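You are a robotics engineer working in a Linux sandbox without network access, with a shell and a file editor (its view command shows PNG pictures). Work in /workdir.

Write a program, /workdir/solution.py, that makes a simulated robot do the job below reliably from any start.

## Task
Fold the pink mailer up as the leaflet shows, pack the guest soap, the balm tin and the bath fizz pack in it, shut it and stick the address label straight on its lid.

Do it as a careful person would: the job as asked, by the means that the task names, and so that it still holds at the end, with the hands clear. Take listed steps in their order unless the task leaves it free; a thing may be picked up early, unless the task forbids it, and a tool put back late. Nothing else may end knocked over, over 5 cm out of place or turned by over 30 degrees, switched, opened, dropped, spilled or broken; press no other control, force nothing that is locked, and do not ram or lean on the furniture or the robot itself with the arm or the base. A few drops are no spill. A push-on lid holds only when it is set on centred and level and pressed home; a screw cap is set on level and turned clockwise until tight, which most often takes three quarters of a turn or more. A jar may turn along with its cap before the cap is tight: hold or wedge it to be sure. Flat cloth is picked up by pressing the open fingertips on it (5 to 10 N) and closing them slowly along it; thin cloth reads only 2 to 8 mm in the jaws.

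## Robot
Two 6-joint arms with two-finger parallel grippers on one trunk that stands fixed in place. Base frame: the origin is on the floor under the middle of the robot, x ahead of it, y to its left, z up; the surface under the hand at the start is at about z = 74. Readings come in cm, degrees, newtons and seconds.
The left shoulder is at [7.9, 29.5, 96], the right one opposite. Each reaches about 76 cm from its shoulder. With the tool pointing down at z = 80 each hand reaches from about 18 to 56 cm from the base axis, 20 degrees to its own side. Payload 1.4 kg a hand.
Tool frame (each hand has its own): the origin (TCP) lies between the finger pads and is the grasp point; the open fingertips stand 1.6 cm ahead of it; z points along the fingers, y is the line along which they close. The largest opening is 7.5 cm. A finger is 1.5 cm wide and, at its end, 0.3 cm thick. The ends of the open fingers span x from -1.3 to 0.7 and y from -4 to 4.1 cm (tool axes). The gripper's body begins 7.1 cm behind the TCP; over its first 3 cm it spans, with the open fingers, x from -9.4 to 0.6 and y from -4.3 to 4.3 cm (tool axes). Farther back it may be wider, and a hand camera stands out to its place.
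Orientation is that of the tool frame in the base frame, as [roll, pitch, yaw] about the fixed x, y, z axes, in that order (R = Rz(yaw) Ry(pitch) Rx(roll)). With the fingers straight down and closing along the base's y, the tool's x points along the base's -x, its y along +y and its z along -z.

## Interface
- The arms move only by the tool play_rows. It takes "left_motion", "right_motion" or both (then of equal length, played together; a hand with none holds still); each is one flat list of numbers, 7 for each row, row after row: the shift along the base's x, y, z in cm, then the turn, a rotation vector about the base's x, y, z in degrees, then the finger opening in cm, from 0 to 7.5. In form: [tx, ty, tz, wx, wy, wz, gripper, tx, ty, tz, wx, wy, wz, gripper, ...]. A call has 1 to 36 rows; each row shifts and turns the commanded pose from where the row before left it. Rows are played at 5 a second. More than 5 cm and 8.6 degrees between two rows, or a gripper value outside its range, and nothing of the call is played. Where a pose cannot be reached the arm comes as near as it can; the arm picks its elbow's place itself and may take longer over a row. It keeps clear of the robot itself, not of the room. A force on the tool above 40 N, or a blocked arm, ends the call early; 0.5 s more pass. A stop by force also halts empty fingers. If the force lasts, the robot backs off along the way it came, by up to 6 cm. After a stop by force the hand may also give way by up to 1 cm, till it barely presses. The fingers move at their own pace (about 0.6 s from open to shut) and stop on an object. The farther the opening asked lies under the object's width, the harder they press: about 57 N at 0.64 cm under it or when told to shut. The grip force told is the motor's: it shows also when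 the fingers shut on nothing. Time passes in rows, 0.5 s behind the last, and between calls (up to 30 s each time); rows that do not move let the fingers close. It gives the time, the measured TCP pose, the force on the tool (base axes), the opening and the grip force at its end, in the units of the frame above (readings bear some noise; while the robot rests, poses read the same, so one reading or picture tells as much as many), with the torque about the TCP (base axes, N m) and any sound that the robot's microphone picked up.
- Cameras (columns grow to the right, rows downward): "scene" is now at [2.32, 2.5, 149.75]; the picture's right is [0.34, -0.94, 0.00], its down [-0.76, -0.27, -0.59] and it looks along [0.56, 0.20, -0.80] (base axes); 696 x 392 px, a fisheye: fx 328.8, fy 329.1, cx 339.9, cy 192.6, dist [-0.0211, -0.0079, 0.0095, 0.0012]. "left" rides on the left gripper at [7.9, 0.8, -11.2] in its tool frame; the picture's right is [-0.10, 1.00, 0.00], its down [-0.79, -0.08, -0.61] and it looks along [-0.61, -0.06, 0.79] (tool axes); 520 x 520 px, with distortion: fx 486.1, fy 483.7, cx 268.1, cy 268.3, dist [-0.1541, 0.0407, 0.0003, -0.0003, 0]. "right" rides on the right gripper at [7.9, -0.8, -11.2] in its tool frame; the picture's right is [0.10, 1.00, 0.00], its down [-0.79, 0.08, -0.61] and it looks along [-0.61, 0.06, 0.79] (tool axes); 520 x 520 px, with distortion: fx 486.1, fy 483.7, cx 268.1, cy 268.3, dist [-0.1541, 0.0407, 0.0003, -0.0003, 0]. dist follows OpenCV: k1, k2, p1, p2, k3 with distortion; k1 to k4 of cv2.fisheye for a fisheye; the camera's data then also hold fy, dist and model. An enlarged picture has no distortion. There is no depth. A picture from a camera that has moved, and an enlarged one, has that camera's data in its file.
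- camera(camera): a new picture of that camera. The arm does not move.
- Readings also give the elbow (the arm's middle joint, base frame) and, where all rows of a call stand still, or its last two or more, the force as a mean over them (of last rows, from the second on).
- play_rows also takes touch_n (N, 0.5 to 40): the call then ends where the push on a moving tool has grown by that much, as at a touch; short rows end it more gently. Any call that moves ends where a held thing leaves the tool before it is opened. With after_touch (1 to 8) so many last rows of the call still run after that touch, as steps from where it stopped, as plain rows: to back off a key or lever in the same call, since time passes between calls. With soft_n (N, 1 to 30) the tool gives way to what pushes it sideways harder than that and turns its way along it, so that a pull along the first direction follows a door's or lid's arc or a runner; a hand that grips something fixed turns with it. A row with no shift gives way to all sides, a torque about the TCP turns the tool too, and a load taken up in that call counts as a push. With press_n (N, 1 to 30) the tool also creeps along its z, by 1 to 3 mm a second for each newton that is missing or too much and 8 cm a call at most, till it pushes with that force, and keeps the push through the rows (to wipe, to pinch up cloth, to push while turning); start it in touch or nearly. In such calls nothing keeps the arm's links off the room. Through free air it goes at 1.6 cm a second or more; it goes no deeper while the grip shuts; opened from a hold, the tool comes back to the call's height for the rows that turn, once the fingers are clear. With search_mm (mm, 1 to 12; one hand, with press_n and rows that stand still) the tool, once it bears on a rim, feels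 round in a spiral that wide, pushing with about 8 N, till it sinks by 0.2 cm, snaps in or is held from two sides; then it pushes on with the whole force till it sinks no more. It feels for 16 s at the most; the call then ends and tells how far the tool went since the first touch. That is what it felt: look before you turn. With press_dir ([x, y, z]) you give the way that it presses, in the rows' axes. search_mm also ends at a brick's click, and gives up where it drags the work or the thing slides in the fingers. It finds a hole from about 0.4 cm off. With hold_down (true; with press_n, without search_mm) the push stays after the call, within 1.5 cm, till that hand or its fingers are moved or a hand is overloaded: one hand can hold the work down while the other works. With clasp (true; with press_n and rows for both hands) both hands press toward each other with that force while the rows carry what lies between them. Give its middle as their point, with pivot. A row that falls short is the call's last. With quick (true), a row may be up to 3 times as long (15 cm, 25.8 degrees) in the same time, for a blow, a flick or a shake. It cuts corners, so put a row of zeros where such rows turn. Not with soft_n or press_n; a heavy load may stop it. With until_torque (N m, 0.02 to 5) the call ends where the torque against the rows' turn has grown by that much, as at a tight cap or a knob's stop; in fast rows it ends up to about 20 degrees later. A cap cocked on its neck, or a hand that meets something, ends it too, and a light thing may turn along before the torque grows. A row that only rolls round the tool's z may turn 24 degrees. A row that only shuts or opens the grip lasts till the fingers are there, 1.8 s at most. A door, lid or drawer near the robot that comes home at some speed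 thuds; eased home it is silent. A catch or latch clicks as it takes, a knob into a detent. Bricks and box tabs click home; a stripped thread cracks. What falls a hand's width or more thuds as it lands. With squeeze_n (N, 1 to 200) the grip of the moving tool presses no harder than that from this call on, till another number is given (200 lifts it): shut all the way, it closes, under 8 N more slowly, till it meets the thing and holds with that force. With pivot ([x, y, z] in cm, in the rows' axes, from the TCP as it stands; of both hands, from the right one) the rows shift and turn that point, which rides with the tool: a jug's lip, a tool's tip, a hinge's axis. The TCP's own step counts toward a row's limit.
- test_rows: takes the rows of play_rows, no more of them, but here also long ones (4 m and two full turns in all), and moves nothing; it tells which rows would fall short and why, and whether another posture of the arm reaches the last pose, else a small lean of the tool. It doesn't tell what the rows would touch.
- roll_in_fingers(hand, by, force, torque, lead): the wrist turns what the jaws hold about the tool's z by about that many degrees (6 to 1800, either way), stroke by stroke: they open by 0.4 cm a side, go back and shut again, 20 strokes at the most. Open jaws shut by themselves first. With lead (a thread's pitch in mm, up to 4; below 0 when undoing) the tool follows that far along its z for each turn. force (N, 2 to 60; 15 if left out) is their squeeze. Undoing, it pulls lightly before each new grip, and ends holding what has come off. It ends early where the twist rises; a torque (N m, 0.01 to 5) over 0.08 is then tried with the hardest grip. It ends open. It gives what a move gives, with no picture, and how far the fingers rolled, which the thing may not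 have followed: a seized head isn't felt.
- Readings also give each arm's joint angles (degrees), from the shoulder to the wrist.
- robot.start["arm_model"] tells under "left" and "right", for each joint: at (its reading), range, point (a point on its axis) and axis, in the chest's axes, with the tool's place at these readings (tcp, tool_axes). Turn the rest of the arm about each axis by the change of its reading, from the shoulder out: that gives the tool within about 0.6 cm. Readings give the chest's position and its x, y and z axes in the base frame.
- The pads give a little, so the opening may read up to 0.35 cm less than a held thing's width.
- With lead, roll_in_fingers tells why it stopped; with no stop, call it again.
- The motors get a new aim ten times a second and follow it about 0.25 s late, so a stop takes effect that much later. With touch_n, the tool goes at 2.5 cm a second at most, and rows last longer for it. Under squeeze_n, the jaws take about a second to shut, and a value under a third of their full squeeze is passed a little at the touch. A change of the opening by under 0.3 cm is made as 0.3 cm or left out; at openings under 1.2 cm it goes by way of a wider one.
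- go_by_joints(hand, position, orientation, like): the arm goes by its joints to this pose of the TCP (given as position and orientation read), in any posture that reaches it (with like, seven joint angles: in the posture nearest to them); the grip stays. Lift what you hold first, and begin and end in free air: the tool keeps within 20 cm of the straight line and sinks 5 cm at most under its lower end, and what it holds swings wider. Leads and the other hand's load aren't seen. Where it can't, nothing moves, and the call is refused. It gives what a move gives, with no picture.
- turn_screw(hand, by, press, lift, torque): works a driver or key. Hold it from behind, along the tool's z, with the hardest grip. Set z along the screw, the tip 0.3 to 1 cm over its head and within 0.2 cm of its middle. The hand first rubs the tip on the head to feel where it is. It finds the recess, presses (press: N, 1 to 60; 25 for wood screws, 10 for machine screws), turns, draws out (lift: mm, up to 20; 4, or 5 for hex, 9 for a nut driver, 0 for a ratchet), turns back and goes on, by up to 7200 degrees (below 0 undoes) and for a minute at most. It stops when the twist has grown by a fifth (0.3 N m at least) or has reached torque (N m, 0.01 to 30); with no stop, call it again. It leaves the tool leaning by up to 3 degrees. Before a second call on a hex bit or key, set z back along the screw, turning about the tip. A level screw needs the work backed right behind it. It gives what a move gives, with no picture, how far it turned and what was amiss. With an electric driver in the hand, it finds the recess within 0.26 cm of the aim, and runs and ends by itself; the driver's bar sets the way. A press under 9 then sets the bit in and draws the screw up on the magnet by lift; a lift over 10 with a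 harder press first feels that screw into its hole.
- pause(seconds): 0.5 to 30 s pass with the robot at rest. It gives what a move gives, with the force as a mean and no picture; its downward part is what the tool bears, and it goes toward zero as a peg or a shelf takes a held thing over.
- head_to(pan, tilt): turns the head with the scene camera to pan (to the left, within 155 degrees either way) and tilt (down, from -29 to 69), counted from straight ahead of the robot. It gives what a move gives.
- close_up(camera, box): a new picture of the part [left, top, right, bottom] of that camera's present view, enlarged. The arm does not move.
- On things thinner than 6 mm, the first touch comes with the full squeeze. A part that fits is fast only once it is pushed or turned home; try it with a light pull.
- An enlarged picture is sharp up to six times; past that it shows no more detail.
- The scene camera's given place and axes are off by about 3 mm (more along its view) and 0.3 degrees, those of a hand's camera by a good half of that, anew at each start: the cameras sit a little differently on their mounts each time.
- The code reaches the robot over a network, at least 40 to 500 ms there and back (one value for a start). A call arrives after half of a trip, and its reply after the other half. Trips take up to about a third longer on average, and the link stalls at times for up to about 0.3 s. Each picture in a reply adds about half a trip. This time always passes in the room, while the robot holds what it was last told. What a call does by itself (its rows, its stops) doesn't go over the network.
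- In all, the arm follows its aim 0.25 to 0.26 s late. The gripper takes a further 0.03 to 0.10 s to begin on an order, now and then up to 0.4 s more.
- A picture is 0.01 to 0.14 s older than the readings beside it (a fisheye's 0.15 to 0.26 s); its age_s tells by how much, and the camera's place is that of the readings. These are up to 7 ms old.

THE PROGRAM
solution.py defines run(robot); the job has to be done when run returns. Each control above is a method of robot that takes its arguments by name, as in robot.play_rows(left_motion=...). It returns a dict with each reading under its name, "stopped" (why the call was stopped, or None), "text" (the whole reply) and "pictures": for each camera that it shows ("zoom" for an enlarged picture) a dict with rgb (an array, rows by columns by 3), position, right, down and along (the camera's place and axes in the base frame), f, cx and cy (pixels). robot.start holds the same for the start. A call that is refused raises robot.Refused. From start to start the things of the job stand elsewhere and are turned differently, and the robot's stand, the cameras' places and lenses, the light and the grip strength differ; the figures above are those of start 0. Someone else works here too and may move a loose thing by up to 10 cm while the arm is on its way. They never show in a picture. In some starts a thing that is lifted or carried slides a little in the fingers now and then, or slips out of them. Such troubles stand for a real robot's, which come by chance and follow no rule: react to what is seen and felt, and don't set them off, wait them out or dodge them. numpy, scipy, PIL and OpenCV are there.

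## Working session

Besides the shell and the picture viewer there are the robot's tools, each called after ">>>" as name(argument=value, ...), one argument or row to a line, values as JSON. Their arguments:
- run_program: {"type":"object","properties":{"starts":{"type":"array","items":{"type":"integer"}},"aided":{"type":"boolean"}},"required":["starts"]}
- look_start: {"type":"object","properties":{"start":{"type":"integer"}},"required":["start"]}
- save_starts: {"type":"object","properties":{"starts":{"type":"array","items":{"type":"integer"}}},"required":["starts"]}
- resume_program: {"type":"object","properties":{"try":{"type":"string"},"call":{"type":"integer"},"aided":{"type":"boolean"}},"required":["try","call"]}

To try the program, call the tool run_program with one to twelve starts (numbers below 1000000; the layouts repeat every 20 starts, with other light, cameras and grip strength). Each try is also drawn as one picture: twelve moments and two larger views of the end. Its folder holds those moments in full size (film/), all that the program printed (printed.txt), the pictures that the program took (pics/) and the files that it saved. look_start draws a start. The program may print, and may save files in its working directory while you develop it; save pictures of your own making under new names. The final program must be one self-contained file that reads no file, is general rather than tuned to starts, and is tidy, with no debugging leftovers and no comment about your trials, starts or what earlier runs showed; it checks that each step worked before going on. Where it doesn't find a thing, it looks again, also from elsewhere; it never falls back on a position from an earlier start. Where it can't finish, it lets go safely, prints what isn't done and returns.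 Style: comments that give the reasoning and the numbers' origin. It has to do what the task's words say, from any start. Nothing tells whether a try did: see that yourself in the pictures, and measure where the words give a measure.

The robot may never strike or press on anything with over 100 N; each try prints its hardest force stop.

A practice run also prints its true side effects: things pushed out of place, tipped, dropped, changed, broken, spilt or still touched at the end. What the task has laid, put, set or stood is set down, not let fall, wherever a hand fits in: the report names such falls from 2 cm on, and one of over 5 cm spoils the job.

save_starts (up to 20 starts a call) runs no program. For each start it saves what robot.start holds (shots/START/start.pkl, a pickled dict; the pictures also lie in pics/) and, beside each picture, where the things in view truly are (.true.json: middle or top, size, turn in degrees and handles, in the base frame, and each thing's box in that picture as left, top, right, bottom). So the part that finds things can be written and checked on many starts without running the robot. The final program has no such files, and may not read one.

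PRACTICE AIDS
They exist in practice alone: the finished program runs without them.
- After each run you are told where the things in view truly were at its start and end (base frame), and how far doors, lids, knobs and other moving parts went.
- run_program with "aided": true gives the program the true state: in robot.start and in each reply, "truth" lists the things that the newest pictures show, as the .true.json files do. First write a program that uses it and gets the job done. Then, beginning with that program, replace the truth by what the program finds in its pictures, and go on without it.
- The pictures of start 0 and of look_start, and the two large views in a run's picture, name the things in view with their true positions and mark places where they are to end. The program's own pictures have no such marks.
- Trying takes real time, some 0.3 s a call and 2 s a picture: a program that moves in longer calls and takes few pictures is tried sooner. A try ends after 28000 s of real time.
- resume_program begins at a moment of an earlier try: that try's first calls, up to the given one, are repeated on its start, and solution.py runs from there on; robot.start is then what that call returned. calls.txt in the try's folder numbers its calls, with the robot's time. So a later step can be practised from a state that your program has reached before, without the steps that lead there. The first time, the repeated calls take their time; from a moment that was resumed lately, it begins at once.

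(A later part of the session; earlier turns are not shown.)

```bash
cd /workdir; cat dev/a_kin.py dev/b_model.py dev/b_shape.py
```

```text
import copy
import re

import numpy as np
import cv2
from scipy.spatial.transform import Rotation as Rot
from scipy.optimize import least_squares

HANDS = ("left", "right")
SIDE = {"left": 1, "right": -1}
OTHER = {"left": "right", "right": "left"}
X, Y, Z = np.eye(3)


def unit(v):
    v = np.asarray(v, float)
    return v / np.linalg.norm(v)


def rot(axis, deg):
    return cv2.Rodrigues(unit(axis) * np.radians(deg))[0]


def rotvec(R):
    """Rotation vector of R in degrees."""
    return Rot.from_matrix(R).as_rotvec(degrees=True)


def from_rotvec(w):
    return cv2.Rodrigues(np.radians(np.asarray(w, float)))[0]


def pose(R=None, p=(0, 0, 0)):
    T = np.eye(4)
    if R is not None:
        T[:3, :3] = R
    T[:3, 3] = p
    return T


def inv(T):
    return pose(T[:3, :3].T, -T[:3, :3].T @ T[:3, 3])


def apply(T, pts):
    return np.asarray(pts, float) @ T[:3, :3].T + T[:3, 3]


def about(point, axis, deg):
    R = rot(axis, deg)
    return pose(R, np.asarray(point) - R @ point)


UPPER, FORE, FORE_BEND, WRIST = 26.4, np.hypot(24.5, 6.0), np.degrees(np.arctan2(6.0, 24.5)), 7.4
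TOOL_HOME = np.array([[0., 0, 1], [0, 1, 0], [-1, 0, 0]])
TCP_FROM_WRIST = np.array([4.4, 0, 16.63])
LOW = np.array([-140., -88, 2, -88, -88, -118])
HIGH = np.array([140., 118, 175, 88, 88, 118])


def links(hand, q):
    """Frames at the shoulder, elbow, wrist pitch, wrist centre and TCP."""
    T1 = pose(rot(Z, q[0]), (6, 30 * SIDE[hand], 96)) @ pose(rot(Y, q[1]), (2, 0, 0))
    T2 = T1 @ pose(rot(Y, q[2] - 90), (0, 0, UPPER))
    T3 = T2 @ pose(rot(Y, q[3]), (24.5, 0, 6))
    T4 = T3 @ pose(rot(Z, q[4]) @ rot(X, q[5]) @ TOOL_HOME, (WRIST, 0, 0))
    return T1, T2, T3, T4, T4 @ pose(p=TCP_FROM_WRIST)


def fk(hand, q):
    return links(hand, q)[-1]


def ik(hand, T):
    """Joint angles for a TCP pose and the margin (degrees) to the nearest limit; below 0 it is out of reach."""
    R = T[:3, :3]
    w = T[:3, 3] - R @ TCP_FROM_WRIST - (6, 30 * SIDE[hand], 96)
    q1 = np.degrees(np.arctan2(w[1], w[0]))
    M = rot(Z, -q1) @ R @ TOOL_HOME.T
    pitch = np.arctan2(-M[2, 0], M[0, 0])
    if pitch < -np.pi / 2:
        pitch += 2 * np.pi
    q5 = np.degrees(np.arcsin(np.clip(M[1, 0], -1, 1)))
    q6 = np.degrees(np.arctan2(-M[1, 2], M[1, 1]))
    r, h = np.hypot(w[0], w[1]) - 2 - WRIST * np.cos(pitch), w[2] + WRIST * np.sin(pitch)
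    d = np.hypot(r, h)
    bend = np.degrees(np.arccos(np.clip((d * d - UPPER ** 2 - FORE ** 2) / (2 * UPPER * FORE), -1, 1)))
    q2 = np.degrees(np.arctan2(r, h) - np.arccos(np.clip((d * d + UPPER ** 2 - FORE ** 2) / (2 * UPPER * d), -1, 1)))
    q3 = bend + FORE_BEND
    q = np.array([q1, q2, q3, np.degrees(pitch) - q2 - q3 + 90, q5, q6])
    return q, min((q - LOW).min(), (HIGH - q).min(), 5 * (UPPER + FORE - 0.5 - d))


def read_joints(hand, reply):
    a, s = reply[hand + "_joint angles"], SIDE[hand]
    return np.array([-s * a[0], a[1], a[3], a[4], s * (a[5] - 90), -s * a[6]])


def read_pose(hand, reply):
    return pose(Rot.from_euler("xyz", reply[hand + "_orientation"], degrees=True).as_matrix(), reply[hand + "_position"])


def between(A, B):
    """The shift and the turn, in the base's axes, that lead from A to B."""
    return np.r_[B[:3, 3] - A[:3, 3], rotvec(B[:3, :3] @ A[:3, :3].T)]


def blend(A, B, t):
    return pose(from_rotvec(t * rotvec(B[:3, :3] @ A[:3, :3].T)) @ A[:3, :3], (1 - t) * A[:3, 3] + t * B[:3, 3])


def aim(heading, tilt, roll=0):
    """Tool axes: the fingers point down, leaning by tilt toward heading; at roll 0 the camera is on the near side."""
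    return rot(Z, heading) @ rot(Y, -tilt) @ rot(Z, roll) @ np.diag([-1., 1, -1])


def jacobian(hand, q, point):
    """Shift (m) of a point of the tool and the tool's turn, for each radian of each joint."""
    T1, T2, T3, T4, T = links(hand, q)
    axes = [Z, T1[:3, 1], T2[:3, 1], T3[:3, 1], T3[:3, 2], T4[:3, 2]]
    origins = [np.array([6, 30 * SIDE[hand], 96])] + [F[:3, 3] for F in (T1, T2, T3, T4, T4)]
    return np.array([np.r_[np.cross(a, apply(T, point) - o) / 100, a] for a, o in zip(axes, origins)]).T


CARD = 0.26


def _mirrored(half):
    return half + [(u, -v) for u, v in reversed(half)]


def _panels():
    notch = [(-11.05 + 1.1 * np.cos(a), 1.1 * np.sin(a)) for a in np.radians([90, 65, 40, 15])]
    ear = [(5.95, 8.48), (5.95, 13.45), (6.3, 13.8), (9.2, 13.8), (10.6, 11.4), (10.8, 8.48)]
    P = {
        "base": (None, (0, 0), None, _mirrored([(5.65, 8.83), (-5.65, 8.83)])),
        "front": ("base", (-5.65, 0), Y, _mirrored([(-5.65, 8.6), (-11.05, 8.6)] + notch)),
        "back": ("base", (5.65, 0), -Y, _mirrored([(5.65, 8.6), (11.0, 8.6)])),
        "lid": ("back", (10.96, 0), -Y, _mirrored([(10.96, 7.83), (22.1, 7.83)])),
        "tuck": ("lid", (21.96, 0), -Y, _mirrored([(21.96, 7.35), (24.9, 7.35), (25.9, 7.05), (26.65, 6.3), (26.95, 5.3)])),
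    }
    for hand, s in SIDE.items():
        def side(points, su=1):
            return [(su * u, s * v) for u, v in points]
        P[hand + " outer"] = ("base", (0, s * 8.83), s * X, side([(5.78, 8.83), (5.78, 14.24), (-5.78, 14.24), (-5.78, 8.83)]))
        P[hand + " top"] = (hand + " outer", (0, s * 14.12), s * X, side([(5.38, 14.12), (5.38, 14.82), (-5.38, 14.82), (-5.38, 14.12)]))
        P[hand + " inner"] = (hand + " top", (0, s * 14.82), s * X, side([(5.38, 14.82), (5.15, 20.02), (-5.15, 20.02), (-5.38, 14.82)]))
        P[hand + " front ear"] = ("front", (0, s * 8.48), s * X, side(ear, -1))
        P[hand + " back ear"] = ("back", (0, s * 8.48), s * X, side(ear))
        P[hand + " wing"] = ("lid", (0, s * 7.7), s * X, side(
            [(11.25, 7.7), (11.45, 8.7), (12.3, 9.85), (13.9, 11.1), (16.0, 12.2), (19.95, 12.2), (21.45, 7.7)]))
    return P


PANELS = _panels()


def panel_poses(angles):
    out = {}
    for name, (parent, pivot, axis, _) in PANELS.items():
        out[name] = pose(p=(0, 0, CARD / 2)) if parent is None else out[parent] @ about((*pivot, 0), axis, angles.get(name, 0))
    return out


def halved(image):
    return cv2.resize(image, None, fx=0.5, fy=0.5, interpolation=cv2.INTER_AREA)


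class View:
    def __init__(self, pic):
        self.rgb = np.asarray(pic["rgb"], np.float32)
        axes = np.c_[pic["right"], pic["down"], pic["along"]]
        self.T = pose(Rot.from_matrix(axes).as_matrix(), pic["position"])
        self.f, self.c = np.array([pic["f"], pic.get("fy", pic["f"])]), np.array([pic["cx"], pic["cy"]])
        self.model, self.k = pic.get("model"), pic.get("dist")

    def pixels(self, cam):
        """Pixels of points given in the camera's own frame."""
        xy = cam[..., :2] / np.maximum(cam[..., 2:], 1e-3)
        r2 = (xy ** 2).sum(-1, keepdims=True) + 1e-12
        if self.model == "fisheye":
            t = np.arctan(np.sqrt(r2))
            xy = xy * t * np.polyval([*self.k[3::-1], 1], t * t) / np.sqrt(r2)
        elif self.model:
            r2 = np.minimum(r2, 1.5)
            xy = xy * (1 + self.k[0] * r2 + self.k[1] * r2 ** 2 + self.k[4] * r2 ** 3)
        return xy * self.f + self.c

    def project(self, pts):
        return self.pixels(apply(inv(self.T), pts))

    def on_level(self, px, z):
        """Where the ray through a pixel of an enlarged picture, which has no distortion, meets the height z."""
        ray = self.T[:3, :3] @ np.r_[(px - self.c) / self.f, 1]
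        return self.T[:3, 3] + ray * (z - self.T[2, 3]) / ray[2]

    def from_above(self, x, y, z, image=None):
        return self.sample(self.project(np.stack([x, y, np.full_like(x, z)], -1)), image)

    def halved(self):
        view = copy.copy(self)
        view.rgb, view.f, view.c = halved(self.rgb), self.f / 2, self.c / 2 - 0.25
        return view

    def inside(self, px, margin=2):
        h, w = self.rgb.shape[:2]
        return (px[..., 0] >= margin) & (px[..., 0] < w - 1 - margin) & (px[..., 1] >= margin) & (px[..., 1] < h - 1 - margin)

    def sample(self, px, image=None):
        px = np.asarray(px, np.float32)
        return cv2.remap(self.rgb if image is None else image, px[..., 0], px[..., 1], cv2.INTER_LINEAR)


def block(xs, ys, zs):
    return np.array([(x, y, z) for x in xs for y in ys for z in zs], float)


def drum(a, b, radius, sides=8):
    axis = unit(np.subtract(b, a))
    spoke = radius * unit(np.cross(axis, (0.1, 0.2, 0.3)))
    return np.array([end + rot(axis, deg) @ spoke for end in np.array([a, b]) for deg in range(0, 360, 360 // sides)])


FINGER = [np.r_[block((-0.6, 0.6), (0, 0.3), [1.6]), block((-2.9, 0.6), (0, 0.7), [-0.9])],
          np.r_[block((-2.9, 0.6), (0, 0.7), [-0.9]), block((-6.3, 0.6), (0, 2.3), [-4.5])],
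          np.r_[block((-6.3, 0.6), (0, 2.3), [-4.5]), block((-10.3, 0.6), (0, 2.3), (-5.8, -8.2))]]
PALM = [block((-10.2, 0.6), (-4.4, 4.4), (-7.1, -9.3)), block((-10, -7), (-1.5, 1.5), (-9, -12)), drum((-4.4, 0, -9.3), (-4.4, 0, -19), 3.2),
        block((7.3, 10.2), (-2, 2), (-10.6, -13.8)), drum((8.5, 0, -13), (-1.5, 0, -12), 0.8)]
WRIST_PARTS = [block((4.4, 10.4), (-3, 3), (3, 9.0)), drum((0, -3.6, 0), (0, 3.6, 0), 3.6), block((0, 7.4), (-2.5, 2.5), (0, 6))]
FOREARM = [drum((4, 0, 6), (24.5, 0, 6), 3.2), block((-4, 8), (-4, 4), (-4, 9))]


def arm_parts(hand, q, width):
    """The arm as convex bodies (their corners in the base frame): the two fingertips first."""
    _, elbow, pitch, _, tcp = links(hand, q)
    fingers = [(part + (0, width / 2, 0)) * (1, s, 1) for part in FINGER for s in (1, -1)]
    return [apply(T, part) for T, parts in ((tcp, fingers + PALM), (pitch, WRIST_PARTS), (elbow, FOREARM)) for part in parts]


def _directions(n=700):
    z, turn = np.linspace(-1, 1, n), np.arange(n) * np.pi * (3 - np.sqrt(5))
    return np.r_[np.c_[np.sqrt(1 - z * z) * np.cos(turn), np.sqrt(1 - z * z) * np.sin(turn), z], np.eye(3), -np.eye(3)].T


DIRECTIONS = _directions()


class Fences:
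    """Convex bodies to keep clear of."""

    def __init__(self, bodies):
        self.low = np.array([(body @ DIRECTIONS).min(0) for body in bodies], np.float32)

    def gaps(self, bodies):
        """The gap from each of these bodies to each fence: the widest slab that fits between the two."""
        high = np.array([(body @ DIRECTIONS).max(0) for body in bodies], np.float32)
        return (self.low - high[:, None]).max(-1)


def panel_bodies(box, angles):
    return {name: apply(box @ T, [(u, v, z) for u, v in PANELS[name][3] for z in (-CARD / 2, CARD / 2)]) for name, T in panel_poses(angles).items()}


TRUNK = block((-10, 15.5), (-36, 36), (60, 85))
```

```bash
cd /workdir; cat dev/c_see.py
```

```text
def pinkness(rgb):
    return (rgb[..., 0] + rgb[..., 2] - 2 * rgb[..., 1]) / (rgb.sum(-1) + 30)


def flat_mask(scale, size, turn=0.0):
    """The flat blank seen from above: rows run along x, columns along y, the base's middle in the centre."""
    mask = np.zeros((size, size), np.uint8)
    for panel in PANELS.values():
        pts = np.array(panel[3]) @ rot(Z, turn)[:2, :2].T
        cv2.fillPoly(mask, [np.round(16 * (pts[:, ::-1] * scale + size // 2)).astype(np.int32)], 1, shift=4)
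    return mask


def flat_outline():
    scale, size = 40, 2400
    mask = flat_mask(scale, size)
    c = max(cv2.findContours(mask, cv2.RETR_EXTERNAL, cv2.CHAIN_APPROX_NONE)[0], key=len)[:, 0, ::-1].astype(float)
    t = np.roll(c, -5, 0) - np.roll(c, 5, 0)
    n = (np.c_[t[:, 1], -t[:, 0]] / (np.linalg.norm(t, axis=1)[:, None] + 1e-9))[::12]
    c = c[::12]
    free = mask[tuple((c + 0.6 * scale * n).astype(int).T)] == 0
    return np.c_[(c[free] - size // 2) / scale, np.full(free.sum(), CARD)], np.c_[n[free], np.zeros(free.sum())]


OUTLINE, OUTWARD = flat_outline()


def nudge(x):
    return pose(from_rotvec(x[3:6]), x[:3])


def level(x, y, z, yaw):
    return pose(rot(Z, yaw), (x, y, z))


def apart(A, B):
    """How far two places differ: cm of shift, with three degrees of turn counted as one."""
    return np.linalg.norm(between(A, B) / (1, 1, 1, 3, 3, 3))


def within(frame, place, length, width):
    return bool((abs(apply(inv(frame), place[:3, 3])[:2]) < (length, width)).all())


def yaw_of(T):
    return np.degrees(np.arctan2(T[1, 0], T[0, 0]))


def search_blank(view, table):
    scale, size = 2, 121
    x, y = np.meshgrid(np.arange(-20, 100, 1 / scale), np.arange(-70, 70, 1 / scale), indexing="ij")
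    rgb = cv2.GaussianBlur(view.from_above(x, y, table), (0, 0), 0.8)
    p = pinkness(rgb)
    lit = rgb.mean(-1) > 90
    wood = np.percentile(p[lit & (x > 20) & (x < 65) & (abs(y) < 45)], 35)
    seen = ((p > wood + 0.05) & lit).astype(np.float32) - ((p < wood + 0.03) & lit)
    best = (-1,)
    for yaw in range(-180, 180, 3):
        mask = flat_mask(scale, size, yaw)
        template = 1.5 * mask.astype(np.float32) - 0.5 * cv2.dilate(mask, np.ones((9, 9))).astype(np.float32)
        _, score, _, (col, row) = cv2.minMaxLoc(cv2.matchTemplate(seen, template, cv2.TM_CCORR))
        at = row + size // 2, col + size // 2
        best = max(best, (score / abs(template).sum(), x[at], y[at], table, yaw))
    return level(*best[1:]) if best[0] > 0.35 else None


class Sighting:
    """The flat blank's outline matched in one picture; blank is its pose in the camera's frame."""

    def __init__(self, view, blank, reaches):
        self.view, self.blank = view, blank
        rgb = view.rgb
        pink = cv2.GaussianBlur(rgb[..., 0] + rgb[..., 2] - 2 * rgb[..., 1], (0, 0), 1.2)
        box = np.ones((9, 9))
        dark = (rgb.mean(-1) < 0.5 * np.percentile(rgb.mean(-1), 80)).astype(np.uint8)
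        hidden = cv2.dilate(cv2.morphologyEx(dark, cv2.MORPH_OPEN, box), box).astype(np.float32)
        x = np.zeros(6)
        for reach in reaches:
            p, along, out = (view.pixels(apply(self.blank, OUTLINE + 0.05 * d)) for d in (0, np.cross(Z, OUTWARD), OUTWARD))
            n = (along - p)[:, ::-1] * (-1, 1)
            n *= (np.sign(((out - p) * n).sum(1)) / (np.linalg.norm(n, axis=1) + 1e-9))[:, None]
            steps = np.linspace(-reach, reach, max(41, 2 * reach + 1))
            line = p[:, None] + steps[:, None] * n[:, None]
            if reach > 5:
                edge = -np.gradient(view.sample(line, pink), steps, axis=1)
            else:
                slope = np.gradient(view.sample(line), steps, axis=1)
                edge = np.linalg.norm(slope, axis=-1) * (slope[..., 2] < 0)
            clear = view.inside(line, 4) & (view.sample(line, hidden) < 0.1)
            edge *= clear
            k = edge.argmax(1)
            visible = clear[:, len(steps) // 2]
            ok = (edge.max(1) > 3) & view.inside(p) & (k > 0) & (k < len(steps) - 1)
            self.points, self.normals, self.found = OUTLINE[ok], n[ok], line[ok, k[ok]]
            fit = least_squares(lambda x: np.r_[self.misfit(blank @ nudge(x)), x / (2, 2, 2, 4, 4, 4)], x, loss="cauchy", f_scale=reach / 6)
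            x, self.blank = fit.x, blank @ nudge(fit.x)
        hits = (abs(self.misfit(self.blank)) < 1.5).sum()
        self.good = hits > 70 and hits > 0.7 * visible.sum()
        self.information = fit.jac.T @ fit.jac
        around = view.pixels(apply(self.blank, OUTLINE + 1.5 * OUTWARD))
        self.wood = np.median(view.sample(around[None])[0, ok], axis=0) if ok.any() else None

    def misfit(self, blank):
        return ((self.view.pixels(apply(blank, self.points)) - self.found) * self.normals).sum(1)


def cut_edges(name):
    """The sides of a panel that are no creases, as strips of the card's thickness, and the ways they face."""
    corners = np.array([(u, v, 0) for u, v in PANELS[name][3]], float)
    creases = [((*pivot, 0), axis) for other, (parent, pivot, axis, _) in PANELS.items() if parent and name in (other, parent)]
    strips, facing = [], []
    for a, b in zip(corners, np.roll(corners, -1, 0)):
        if not any(abs(np.cross(np.array([a, b]) - pivot, axis)).max() < 0.25 for pivot, axis in creases):
            out = unit(np.cross(b - a, Z))
            strips.append(np.array([a, b, b, a]) + np.outer((1, 1, -1, -1), CARD / 2 * Z))
            facing.append(out * np.sign(out @ (a - corners.mean(0))))
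    return corners, np.reshape(strips, (-1, 4, 3)), np.reshape(facing, (-1, 3))


SHAPES = {name: cut_edges(name) for name in PANELS}


def fill(image, px, value):
    cv2.fillPoly(image, [np.round(16 * np.clip(px, -1e4, 1e4)).astype(np.int32)], value, shift=4)


def shadow(view, bodies):
    """The pixels that convex bodies cover."""
    mask = np.zeros(view.rgb.shape[:2], np.uint8)
    for body in bodies:
        fill(mask, cv2.convexHull(view.project(body).astype(np.float32)), 1)
    return mask


def climb(score, x, steps, rounds=4):
    """The nearest summit of a score, sought along one number after the other with ever shorter steps."""
    x, best = np.array(x, float), score(x)
    for scale in 0.5 ** np.arange(rounds):
        before = -np.inf
        while best > before:
            before = best
            for step in scale * np.r_[np.diag(steps), -np.diag(steps)]:
                while (trial := score(x + step)) > best:
                    x, best = x + step, trial
    return x, best


class Likeness:
    """How well a drawing of the mailer matches a picture. Its faces are pink; its cut edges show the flutes as a fine, hard pattern."""

    def __init__(self, view, wood, hiding):
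        self.view = view.halved()
        grey, square = np.log(cv2.GaussianBlur(view.rgb[..., 1], (0, 0), 0.7) + 15), np.ones((7, 7))
        rough = cv2.morphologyEx(grey, cv2.MORPH_CLOSE, square) - cv2.morphologyEx(grey, cv2.MORPH_OPEN, square)
        free = 1 - cv2.dilate(shadow(self.view, hiding), square)
        pink = np.clip((pinkness(self.view.rgb) - pinkness(wood) - 0.05) / 0.03, -1, 1).astype(np.float32)
        closed = cv2.morphologyEx(pink, cv2.MORPH_CLOSE, square[:5, :5])
        self.face = pink * free
        self.edge = cv2.GaussianBlur(np.clip(halved(rough) / 0.2 - 0.4, 0, 3) + closed - pink - 1, (0, 0), 0.7) * free

    def drawing(self, box, angles):
        """1 on faces and 2 on cut edges; the higher panels cover the lower."""
        image = np.zeros(self.face.shape, np.uint8)
        poses, seen = panel_poses(angles), inv(self.view.T) @ box
        for name in sorted(PANELS, key=lambda name: apply(poses[name], SHAPES[name][0])[:, 2].mean()):
            (corners, strips, facing), T = SHAPES[name], seen @ poses[name]
            fill(image, self.view.pixels(apply(T, corners)), 1)
            for strip in self.view.pixels(apply(T, strips[facing @ unit(inv(T)[:3, 3]) > 0.55])):
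                fill(image, strip, 2)
        return image

    def score(self, box, angles):
        image = self.drawing(box, angles)
        return self.face[image == 1].sum() + self.edge[image == 2].sum()

    def share(self, box, angles):
        seen = self.face[self.drawing(box, angles) == 1]
        return (seen > 0).sum() / max(1, np.count_nonzero(seen))

    def placed(self, box, angles):
        """The best match anywhere in the picture; one that lies far from the expected place must be clearly better."""
        found = [box]
        for turn in range(-40, 41, 8):
            turned = box @ pose(rot(Z, turn))
            overlap = cv2.matchTemplate(np.pad(self.face, 90), (self.drawing(turned, angles) > 0).astype(np.float32), cv2.TM_CCORR)
            turned[:3, 3] = self.view.on_level(self.view.project(box[:3, 3]) + cv2.minMaxLoc(overlap)[3] - 90, box[2, 3])
            found.append(turned)
        return max(found, key=lambda place: self.score(place, angles) - 150 * min(8, apart(place, box)))

    def fit(self, box, angles, loose):
        """The mailer's place and the angles of the loose panels."""
        def state(x):
            return box @ level(x[0], x[1], 0, x[2]), angles | dict(zip(loose, x[3:]))

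        def score(x):
            return self.score(*state(x)) - 0.5 * abs(x[3:] - expected).sum()

        expected = np.array([angles[name] for name in loose])
        box, x = self.placed(box, angles), np.r_[0., 0, 0, expected]
        for _ in range(2):
            for k, name in enumerate(loose, 3):
                x = max([x] + [np.r_[x[:k], angle, x[k + 1:]] for angle in range(-60 * ("front ear" in name), 121, 2)], key=score)
            x, _ = climb(score, x, [0.4, 0.4, 2] + [4] * len(loose))
        return state(x)


LABEL = "address label"
GIFTS = {"guest soap": (4.0, 6.2, 2.2), "bath fizz pack": (7.8, 3.8, 2.4), "balm tin": (4.7, 4.7, 2.1)}
BODIES = {name: block((-a / 2, a / 2), (-b / 2, b / 2), (0, c)) for name, (a, b, c) in (GIFTS | {LABEL: (9, 6, 0)}).items()}
BODIES["balm tin"] = drum((0, 0, 0), (0, 0, 2.1), 2.35, 24)
COLOURED = BODIES | {"balm tin": drum((0, 0, 1.2), (0, 0, 2.1), 2.35, 24)}
FEEDER = block((-1.8, 9.7), (-6, 6), (-7.5, 0))
BOARD = block((-11.5, 11.5), (-6, 6), (0, 0.8))


def colours(rgb, wood):
    """Masks of the colours that matter. Red and blue are taken against green, and all against the table's wood, which cancels the light's cast."""
    ratio = np.log((cv2.GaussianBlur(rgb, (0, 0), 1) + 8) / (wood + 8))
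    red, blue, light = ratio[..., 0] - ratio[..., 1], ratio[..., 2] - ratio[..., 1], ratio.mean(-1)
    grey = (blue - red > 0.11) & (blue > 0.04) & (blue < 0.33) & (abs(red + 0.09) < 0.11)
    return {"guest soap": (blue > 0.29) & (red > 0.03),
            "bath fizz pack": (red < -0.25) & (blue < 0.25) & (light > -1.6),
            "balm tin": (blue < -0.27) & (red < 0.2),
            LABEL: grey & (light > -0.25),
            "dark": (blue > 0) & (light < -0.4),
            "clutter": (grey | (blue < -0.25)) & (light > -0.6) | (blue > 0.33) & (red < 0)}


def candidates(view, wood, name, z):
    """Middles of the patches, seen from above at height z, that have a thing's colour and about its size; the likeliest first."""
    x, y = np.meshgrid(np.arange(15, 75, 0.25), np.arange(-65, 65, 0.25), indexing="ij")
    masks = colours(view.from_above(x, y, z), wood)
    mask = masks[name].astype(np.uint8)
    mask = cv2.morphologyEx(cv2.morphologyEx(mask, cv2.MORPH_OPEN, np.ones((3, 3))), cv2.MORPH_CLOSE, np.ones((15, 15)))
    _, _, stats, middles = cv2.connectedComponentsWithStats(mask)
    misfit = abs(np.log(stats[:, cv2.CC_STAT_AREA] / 16 / np.ptp(BODIES[name][:, :2], axis=0).prod()))
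    if name == LABEL:
        misfit += 1 - 3 * cv2.blur(masks["dark"].astype(np.float32), (60, 60))[tuple(middles[:, ::-1].astype(int).T)].clip(0, 0.4)
    return [level(15 + middles[k, 1] / 4, -65 + middles[k, 0] / 4, z, 0) for k in np.argsort(misfit)[:6] if misfit[k] < 1.1]


def match_thing(view, wood, name, guess, turns=(0,), rise=0.0, hiding=()):
    """The place near guess where a thing's outline covers most of its colour, and that colour's share in it, less what spills over.
    White is part of the wrappers, so it counts a little for them. rise is the step in height: 0 where that is known."""
    masks, free = colours(view.rgb, wood), 1 - shadow(view, hiding)
    worth = np.select([masks[name], masks[LABEL]], [1, 0.3], -1).astype(np.float32)
    worth = cv2.morphologyEx(worth, cv2.MORPH_CLOSE, np.ones((9, 9))) * free

    def place(x):
        return guess @ level(x[0], x[1], x[2] * rise, x[3])

    def covered(body, x, image):
        return image[shadow(view, [apply(place(x), body)]) > 0]

    def score(x):
        return covered(COLOURED[name], x, worth).sum() - 30 * abs(x[:3]).sum()

    x = max((climb(score, np.r_[0., 0, 0, turn], (0.5, 0.5, 1, 8), 5) for turn in turns), key=lambda found: found[1])[0]
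    if name == LABEL and len(turns) > 1:
        x = max(x, x + (0, 0, 0, 180), key=lambda x: covered(FEEDER, x, masks["dark"]).sum())
    inside, around = COLOURED[name], COLOURED[name] * (1.4, 1.4, 1)
    spill = covered(around, x, masks[name]).sum() - covered(inside, x, masks[name]).sum()
    return place(x), (covered(inside, x, masks[name] * free).sum() - 1.5 * spill) / (covered(inside, x, free).sum() + 100)
```

```bash
cd /workdir; cat dev/d_move.py dev/d_watch.py
```

```text
TIP = np.array([0, 0, 1.6])
OPEN = 7.5
STIFFNESS = np.radians([80, 80, 80, 10, 10, 10])


class Push:
    def __init__(self, force=(0, 0, 0), point=TIP):
        self.force, self.point = np.r_[force, np.subtract(point, TIP)], point


class Pace:
    def __init__(self, speed, swing=False):
        self.speed, self.swing = speed, swing


TRAVEL, CARRY, BRISK, STEADY, SLOW = Pace(22, swing=True), Pace(15, swing=True), Pace(12), Pace(6), Pace(3)


class Failed(Exception):
    pass


def tool(p, R, point=TIP):
    """The TCP pose that puts a point of the tool at p."""
    return pose(R, np.asarray(p, float) - R @ point)


def rows_needed(hand, a, b, speed):
    """At 5 rows a second, for fingertips that go at that speed (cm/s); no joint turns by more than 7 degrees a row."""
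    way = np.linalg.norm(apply(fk(hand, b), TIP) - apply(fk(hand, a), TIP))
    return int(np.ceil(max(way / speed * 5, abs(b - a).max() / min(7, speed * 1.2)) - 1e-6))


def straight(hand, start, end, count):
    """Joint angles that take the fingertips along a straight line."""
    a, b = (fk(hand, q) @ pose(p=TIP) for q in (start, end))
    line = np.linspace(start, end, count + 1)[1:]
    for k in range(count - 1):
        q, margin = ik(hand, blend(a, b, (k + 1) / count) @ pose(p=-TIP))
        if margin > 0 and abs(q - line[k]).max() < 45:
            line[k] = q
    return line


def sag(q):
    upper, fore, hand = np.radians([90 - q[1], q[1] + q[2] - 90 - FORE_BEND, q[1] + q[2] + q[3] - 90])
    wrist = 1.5 * np.cos(hand)
    elbow = wrist + 4.8 * np.cos(fore)
    return np.array([0, elbow + 8.2 * np.cos(upper), elbow, wrist, 0, 0])


class Arm:
    spring, carried = np.zeros(6), ()

    def __init__(self, hand, reply):
        self.hand = hand
        self.sent = read_pose(hand, reply)
        self.q = ik(hand, self.sent)[0]
        self.grip = OPEN
        self.offset, self.give, self.mount = np.zeros(6), np.zeros(6), np.eye(4)
        self.way = np.zeros(6)
        self.friction = np.array([0.35, 1.5, 1.0, 1.0, 0.9, 0.65])
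        self.bias = np.array([0, -0.3, 0.1, -0.2, 0, 0])
        self.lash = np.full(6, 0.15)
        self.push = Push().force
        self.note(reply)

    def note(self, reply):
        self.read = read_pose(self.hand, reply)
        self.q_read = ik(self.hand, self.read)[0]
        self.width, self.joints = reply[self.hand + "_width"], list(reply[self.hand + "_joint angles"])

    def error(self, q):
        return self.offset + self.give * sag(q) - self.lash * self.way

    @property
    def goal(self):
        return fk(self.hand, self.q)

    @property
    def now(self):
        return fk(self.hand, self.q_read + self.error(self.q_read))

    @property
    def parts(self):
        return arm_parts(self.hand, self.q_read + self.error(self.q_read), self.width)

    def load(self):
        """The force that the fingertip exerts, from how far the joints lag behind their aim."""
        lag = ik(self.hand, self.sent)[0] - self.q_read - self.bias - self.friction * self.way
        J = jacobian(self.hand, self.q_read, TIP + self.push[3:])[:3].T
        return np.linalg.lstsq(J / (STIFFNESS * self.friction)[:, None], lag / self.friction, rcond=None)[0]

    def yielding(self, q, push):
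        """By how many degrees the joints give way under a push."""
        return jacobian(self.hand, q, TIP + push[3:])[:3].T @ push[:3] / STIFFNESS

    def command(self, q, push):
        spring = self.yielding(q, push)
        turn = spring - self.spring if np.allclose(q, self.q) else q - self.q
        self.way = 0.5 * self.way if push[2] < -6 and np.allclose(turn, 0) else np.clip(self.way + turn / 0.15, -1, 1)
        self.q, self.push, self.spring = q, push, spring
        aimed = np.clip(q - self.error(q) + self.bias + self.friction * self.way + spring, LOW + 0.3, HIGH - 0.3)
        return fk(self.hand, aimed)


class Rig:
    def __init__(self, robot):
        self.robot = robot
        self.arm = {hand: Arm(hand, robot.start) for hand in HANDS}
        self.table = 74.0
        self.scene_mount = np.eye(4)
        self.clicks, self.box, self.board, self.head = 0, None, None, None
        self.angles, self.things, self.places, self.wood = dict.fromkeys(PANELS, 0.0), {}, {}, {}

    def call(self, name, **arguments):
        reply = getattr(self.robot, name)(**arguments)
        self.clicks += sum(line.count("click") for line in reply["text"].splitlines() if line.startswith("heard"))
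        if "left_position" in reply:
            for arm in self.arm.values():
                arm.note(reply)
        return reply

    def sampled(self, hand, path, speed, swing):
        """Joint angles, opening and push, one for each row, along a path. Its items are poses, openings, pushes
        and paces; those in one tuple are reached together."""
        arm = self.arm[hand]
        q, grip, push, out = arm.q, arm.grip, arm.push, []
        for item in path:
            end, width, force, n = q, grip, push, 0
            for goal in item if isinstance(item, tuple) else [item]:
                if isinstance(goal, Pace):
                    speed, swing = goal.speed, goal.swing
                elif isinstance(goal, Push):
                    force = goal.force
                    n = max(n, 1, np.linalg.norm((force - push)[:3]) / 6)
                elif np.isscalar(goal):
                    width, n = goal, max(n, 1)
                else:
                    end, margin = ik(hand, goal)
                    if margin < 0:
                        raise Failed(f"the {hand} hand cannot reach {goal[:3, 3].round(1)} {end.round()}")
            if swing and end is not q:
                corners = self.route(hand, q, end, max(grip, width))
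                line = np.concatenate([np.linspace(a, b, rows_needed(hand, a, b, speed) + 1)[1:] for a, b in zip(corners, corners[1:])])
            else:
                line = straight(hand, q, end, max(int(np.ceil(n)), rows_needed(hand, q, end, speed)))
            for k, step in enumerate(line):
                t = (k + 1) / len(line)
                out.append((step, grip + t * (width - grip), push + t * (force - push)))
            q, grip, push = end, width, force
        return out

    def obstacles(self, hand):
        other = self.arm[OTHER[hand]]
        card = list(panel_bodies(self.box, self.angles).values()) if self.box is not None else []
        return [TRUNK, block((0, 99), (-99, 99), (60, self.table)), *card, *self.things.values(), *arm_parts(other.hand, other.q, other.grip)]

    def route(self, hand, start, end, width):
        """Corners of a way through free air, in joint angles: the direct one, or ever wider detours till one is clear."""
        fences, rng = Fences(self.obstacles(hand)), np.random.default_rng(0)

        def room(q):
            return fences.gaps(arm_parts(hand, q, width) + [apply(fk(hand, q), body) for body in self.arm[hand].carried])

        needed, best = np.minimum(2, np.minimum(room(start), room(end))) - 0.3, (-np.inf, None)
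        for spread in np.r_[0, np.linspace(2, 14, 150)]:
            corners = [start, end]
            for t in sorted(rng.random(2)) if spread else ():
                via, margin = ik(hand, pose(p=spread * (rng.normal(size=3) * 0.6 + 0.5 * Z)) @ fk(hand, start + t * (end - start)))
                corners[-1:] = [via, end] if margin > 2 else [end]
            worst = np.inf
            for q in rng.permutation(np.concatenate([np.linspace(a, b, rows_needed(hand, a, b, 9) + 2) for a, b in zip(corners, corners[1:])])):
                worst = min(worst, (room(q) - needed).min())
                if worst < best[0]:
                    break
            else:
                best = worst, corners
                if worst >= 0:
                    break
        if best[0] < 0: print('   route', hand, round(spread, 1), round(best[0], 1))  #dev
        return best[1]

    def move(self, paths, speed=6.0, swing=False, rest=1, **options):
        """Play paths ({hand: poses and openings}) together; speed is that of the fingertips in cm/s."""
        steps = {hand: self.sampled(hand, path, speed, swing) for hand, path in paths.items()}
        rows = []
        for k in range(max(map(len, steps.values())) + rest):
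            rows.append({})
            for hand, step in steps.items():
                arm = self.arm[hand]
                q, arm.grip, push = step[min(k, len(step) - 1)]
                rows[-1][hand] = arm.command(q, push), arm.grip * (arm.grip >= 1.2)
            self.dev_check({hand: (0, T) for hand, (T, _) in rows[-1].items()})  #dev
        self.play(rows, **options)

    def short_steps(self, rows):
        """The rows, with others put between them where a step is over the limit of 5 cm or 8.6 degrees."""
        before, out = {hand: arm.sent for hand, arm in self.arm.items()}, []
        for row in rows:
            parts = 1 + int(max((np.linalg.norm(between(before[hand], T).reshape(2, 3), axis=1) / (4.9, 8.5)).max() for hand, (T, _) in row.items()))
            out += [{hand: (blend(before[hand], T, (n + 1) / parts), width) for hand, (T, width) in row.items()} for n in range(parts)]
            before = {hand: T for hand, (T, _) in row.items()}
        return out

    def play(self, rows, **options):
        """Send rows ({hand: (commanded pose, opening)}). A call that ends early leaves the commanded poses unknown, so they are set anew."""
        while rows:
            rows = self.short_steps(rows)
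            count = -(-len(rows) // -(-len(rows) // 36))
            motions = {hand + "_motion": [] for hand in rows[0]}
            for row in rows[:count]:
                for hand, (T, width) in row.items():
                    motions[hand + "_motion"] += [*between(self.arm[hand].sent, T).tolist(), float(width)]
                    self.arm[hand].sent = T
            reply = self.call("play_rows", **motions, **options)
            short = re.search(r"\(row (\d+): ([^;]*); short by ([\d.]+) cm", reply["text"])
            gave = re.search(r"stopped in row (\d+).*the held thing left", reply["text"])
            if short and not reply["stopped"] and "meet" not in short[2] and float(short[3]) < 0.3:
                count = int(short[1])
                for hand, (T, _) in rows[count - 1].items():
                    self.command_anew(hand, T)
            elif reply["stopped"] or "out of reach" in reply["text"]:
                wanted = {hand: (arm.sent, arm.grip) for hand, arm in self.arm.items()}
                for hand, arm in self.arm.items():
                    self.command_anew(hand, arm.read)
                if not gave or any(len(arm.carried) for arm in self.arm.values()):
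                    for arm in self.arm.values():
                        arm.q, arm.way, arm.push = arm.q_read + arm.error(arm.q_read), np.zeros(6), Push().force
                    raise Failed("a move ended early: " + str(reply["stopped"] or short and short[2]))
                # A flap that gives way between the jaws is taken for a dropped thing: carry on from that row.
                count = min(count, int(gave[1]))
                self.play([wanted | rows[count - 1]])
            rows = rows[count:]

    def command_anew(self, hand, T):
        arm = self.arm[hand]
        arm.sent = T
        try:
            self.call("go_by_joints", hand=hand, position=T[:3, 3].tolist(), like=arm.joints,
                      orientation=Rot.from_matrix(T[:3, :3]).as_euler("xyz", degrees=True).tolist())
        except self.robot.Refused:
            arm.sent = arm.read

    def go(self, hand, *path, **how):
        self.move({hand: path}, **how)

    def zoom(self, middle, radius):
        """An enlarged scene picture of a ball of that radius."""
        spokes = np.array([self.scene.T[:3, k] * s for k in (0, 1) for s in (1, -1)])
        px = self.scene.project(np.asarray(middle) + radius * spokes)
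        size = np.array(self.scene.rgb.shape[1::-1])
        box = np.r_[np.clip(px.min(0), 0, size - 20), np.clip(px.max(0), 20, size)]
        view = View(self.call("close_up", camera="scene", box=[int(b) for b in box])["pictures"]["zoom"])
        view.T = view.T @ self.scene_mount
        return view

    def overview(self, pan=0, tilt=58):
        if self.head != (pan, tilt):
            self.head = pan, tilt
            self.call("head_to", pan=pan, tilt=tilt)
            self.call("pause", seconds=0.5)
        self.scene = View(self.call("camera", camera="scene")["pictures"]["scene"])
        self.scene.T = self.scene.T @ self.scene_mount
        return self.scene

    def hand_view(self, hand):
        arm = self.arm[hand]
        view = View(self.call("camera", camera=hand)["pictures"][hand])
        view.on_tool = inv(arm.read) @ view.T
        view.T = arm.now @ view.on_tool @ arm.mount
        return view

    def park(self, *hands):
        places = {hand: pose(aim(SIDE[hand] * 40, 0), (25, SIDE[hand] * 46, 98)) for hand in hands}
        paths = {hand: [T] for hand, T in places.items() if not np.allclose(T, self.arm[hand].goal)}
        if paths:
            self.move(paths, speed=20, swing=True)

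    def calibrate(self):
        self.park(*HANDS)
        for pan, tilt in ((0, 58), (15, 50), (-15, 50), (0, 66)):
            blank = search_blank(self.overview(pan, tilt), self.table)
            if blank is not None:
                break
        else:
            raise Failed("the mailer was not found")
        view = self.zoom(apply(blank, (6, 0, 0)), 24)
        above = Sighting(view, inv(view.T) @ blank, (25, 12, 6, 4, 3))
        self.wood, sights = {"scene": above.wood}, []
        for hand, arm in self.arm.items():
            s, lags = SIDE[hand], []
            middle = apply(blank, (3, 0, 0))
            bearing = np.degrees(np.arctan2(middle[1] - 30 * s, middle[0] - 6))
            for turn, tilt, roll, distance in ((0, 20, 85, 32), (-50, 35, 100, 26), (-30, 12, 20, 31), (0, 5, -10, 26), (40, 30, -110, 31), (-40, 30, -50, 27)):
                R = aim(bearing + s * turn, tilt, s * roll)
                T = tool(middle, R, np.array([7.9, 0, -11.2]) + distance * np.array([-0.61, 0, 0.79]))
                T[2, 3] = max(T[2, 3], self.table + 11)
                T[0, 3] = max(T[0, 3], 33)
                while ik(hand, T)[1] < 6 and ik(hand, T)[0][2] < 70:
                    T[:3, 3] -= rot(Z, bearing) @ X
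                if ik(hand, T)[1] < 3:
                    continue
                self.go(hand, T, speed=20, swing=True, rest=3)
                view = self.hand_view(hand)
                sight = Sighting(view, inv(view.T) @ blank, (60, 40, 25, 15, 8, 5, 4))
                lags.append((arm.way, ik(hand, arm.sent)[0] - arm.q_read))
                print(hand, sight.good, len(sight.points), arm.q.round())  #dev
                if sight.good:
                    sights.append((hand, arm.q_read, arm.way, view.on_tool, sight))
                    blank = self.adjust(blank, above, sights)
                    self.wood[hand] = sight.wood
            way, lag = np.array(lags).transpose(1, 2, 0)
            for j in range(6):
                A = np.r_[np.c_[np.ones(way.shape[1]), way[j]], np.eye(2)]
                arm.bias[j], arm.friction[j] = np.linalg.lstsq(A, np.r_[lag[j], arm.bias[j], arm.friction[j]], rcond=None)[0]
            self.park(hand)
        self.box = blank
        self.overview()
        self.calibrated = self.look() < 1.5 and all(sum(sight[0] == hand for sight in sights) >= 2 for hand in HANDS)

    def adjust(self, blank, above, sights):
        def weights(sight, floor):
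            return np.linalg.cholesky(np.linalg.inv(4 * np.linalg.inv(sight.information) + np.diag(np.square(floor)))).T

        def offset(A, B):
            D = inv(A) @ B
            return np.r_[D[:3, 3], rotvec(D[:3, :3])]

        own = {"left": slice(10, 28), "right": slice(28, 46)}
        per_arm = [1, 1, 1.5, 2, 2, 4] + [0.15, 0.15, 0.2, 0.2, 0.2, 0.2] + [1e-3, 0.04, 0.08, 0.4, 1e-3, 1e-3]
        spread = np.array([3, 3, 0.15, 5] + [0.3, 0.3, 0.5, 0.3, 0.3, 0.3] + 2 * per_arm)
        W = [weights(s[-1], [0.1] * 3 + [0.2] * 3) for s in sights]
        W_above = weights(above, [0.01] * 6)

        def placed(x):
            return level(blank[0, 3] + x[0], blank[1, 3] + x[1], 74 + x[2], yaw_of(blank) + x[3])

        def misfit(x):
            B = placed(x)
            out = [x / spread, W_above @ offset(above.blank, inv(above.view.T @ nudge(x[4:10])) @ B)]
            for (hand, q, way, on_tool, sight), w in zip(sights, W):
                y = x[own[hand]]
                camera = fk(hand, q + y[:6] + y[12:] * sag(q) - self.arm[hand].lash * way) @ on_tool @ nudge(y[6:12])
                out.append(w @ offset(sight.blank, inv(camera) @ B))
            return np.concatenate(out)

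        fit = least_squares(misfit, np.zeros(46), x_scale=spread, loss="soft_l1", f_scale=2, ftol=1e-4)
        x = fit.x
        for hand, arm in self.arm.items():
            y = x[own[hand]]
            arm.offset, arm.mount, arm.give = y[:6], nudge(y[6:12]), y[12:]
        self.table, self.scene_mount = 74 + x[2], nudge(x[4:10])
        self.dev_fit = x, fit.fun[46:].std()  #dev
        return placed(x)


class Watch(Rig):
    """Keeps track of the mailer (box, angles), of the things to handle (places) and of all that is in the way (things)."""

    def hiding(self):
        return [part for arm in self.arm.values() for part in arm.parts]

    def look(self, *loose):
        """Find the mailer anew, with the angles of the loose panels. Gives how far it is from where it was expected."""
        expected = self.box
        for radius in (21, 21, 40, 21):
            likeness = Likeness(self.zoom(apply(self.box, (4, 0, 3)), radius), self.wood["scene"], self.hiding())
            before, (self.box, angles) = self.box, likeness.fit(self.box, self.angles, loose)
            if radius < 30 and apart(before, self.box) < 6 and likeness.share(self.box, angles) > 0.6:
                self.angles = angles
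                return apart(expected, self.box)
        raise Failed("the mailer is not to be seen")

    def approach(self, hand, *path):
        """Bring a hand near the mailer. Unless the other one holds it, someone may have moved it meanwhile."""
        self.go(hand, TRAVEL, *path, rest=0)
        if not self.arm[OTHER[hand]].push.any() and self.look() > 1.5:
            raise Failed("the mailer has been moved")

    def support(self, name, place):
        """The height of what a thing lies on at that place."""
        if name == LABEL:
            return self.table + 7.5
        if self.board is None or within(self.board, place, 11.5, 6):
            return self.table + 0.8
        return self.table + CARD * within(self.box, place, 5.6, 8.8)

    def note(self, name, place):
        self.places[name] = place
        self.things["feeder" if name == LABEL else name] = apply(place, FEEDER if name == LABEL else BODIES[name])
        return place

    def find(self, name):
        """Look for a thing where it was last, then all over the table, then with the head turned."""
        def guesses():
            if name in self.places:
                yield self.places[name]
            high = 0.7 * BODIES[name][:, 2].max()
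            for pan, tilt in ((0, 58), (25, 52), (-25, 52), (0, 67), (0, 58)):
                for guess in candidates(self.overview(pan, tilt), self.wood["scene"], name, self.table + (7.5 if name == LABEL else 0.8) + high):
                    yield guess

        for guess in guesses():
            view = self.zoom(guess[:3, 3], 9)
            guess = level(*guess[:2, 3], self.support(name, guess), yaw_of(guess))
            place, share = match_thing(view, self.wood["scene"], name, guess, (0, 60, 120), hiding=self.hiding())
            if share > (0.65 if name == LABEL else 0.35):
                return self.note(name, place)
        raise Failed(f"the {name} is not to be seen")

    def confirm(self, hand, name, expected):
        """Where the hand's own camera sees a thing, which is free of the arm's errors."""
        place, share = match_thing(self.hand_view(hand), self.wood[hand], name, expected, rise=0.3, hiding=self.arm[hand].parts[:4])
        if share < 0.35 or np.linalg.norm((place - expected)[:3, 3]) > 3:
            raise Failed(f"the {name} is not where it was")
        return pose(expected[:3, :3], place[:3, 3]) if name == "balm tin" else place

    def survey(self):
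        """Find the gifts, the label, and strip by strip the near edge of whatever stands at the back of the table."""
        x, y = np.meshgrid(np.arange(40, 85, 0.5), np.arange(-42, 58, 0.5), indexing="ij")
        soap, fizz, tin, _ = (self.find(name)[:3, 3] for name in BODIES)
        self.board = level(*np.median([soap, fizz, tin], axis=0)[:2], self.table, np.degrees(np.arctan2(*(soap - fizz)[1::-1])))
        self.things["board"] = apply(self.board, BOARD)
        view = self.zoom((55, 0, self.table), 58)
        known = cv2.dilate(shadow(view, self.things.values()), np.ones((17, 17)))
        clutter = (colours(view.rgb, self.wood["scene"])["clutter"] > known).astype(np.uint8)
        clutter = cv2.morphologyEx(view.from_above(x, y, self.table, clutter), cv2.MORPH_OPEN, np.ones((3, 3)))
        for k in range(0, x.shape[1], 8):
            if (rows := np.flatnonzero(clutter[:, k:k + 8].any(1))).size:
                self.things[f"clutter {k}"] = np.array([(x[rows[0], 0] + back, y[0, k] + left, self.table + up)
                                                        for back, up in ((0, 0), (0, 2), (3, 7), (16, 27), (20, 0)) for left in (0, 4)])
```

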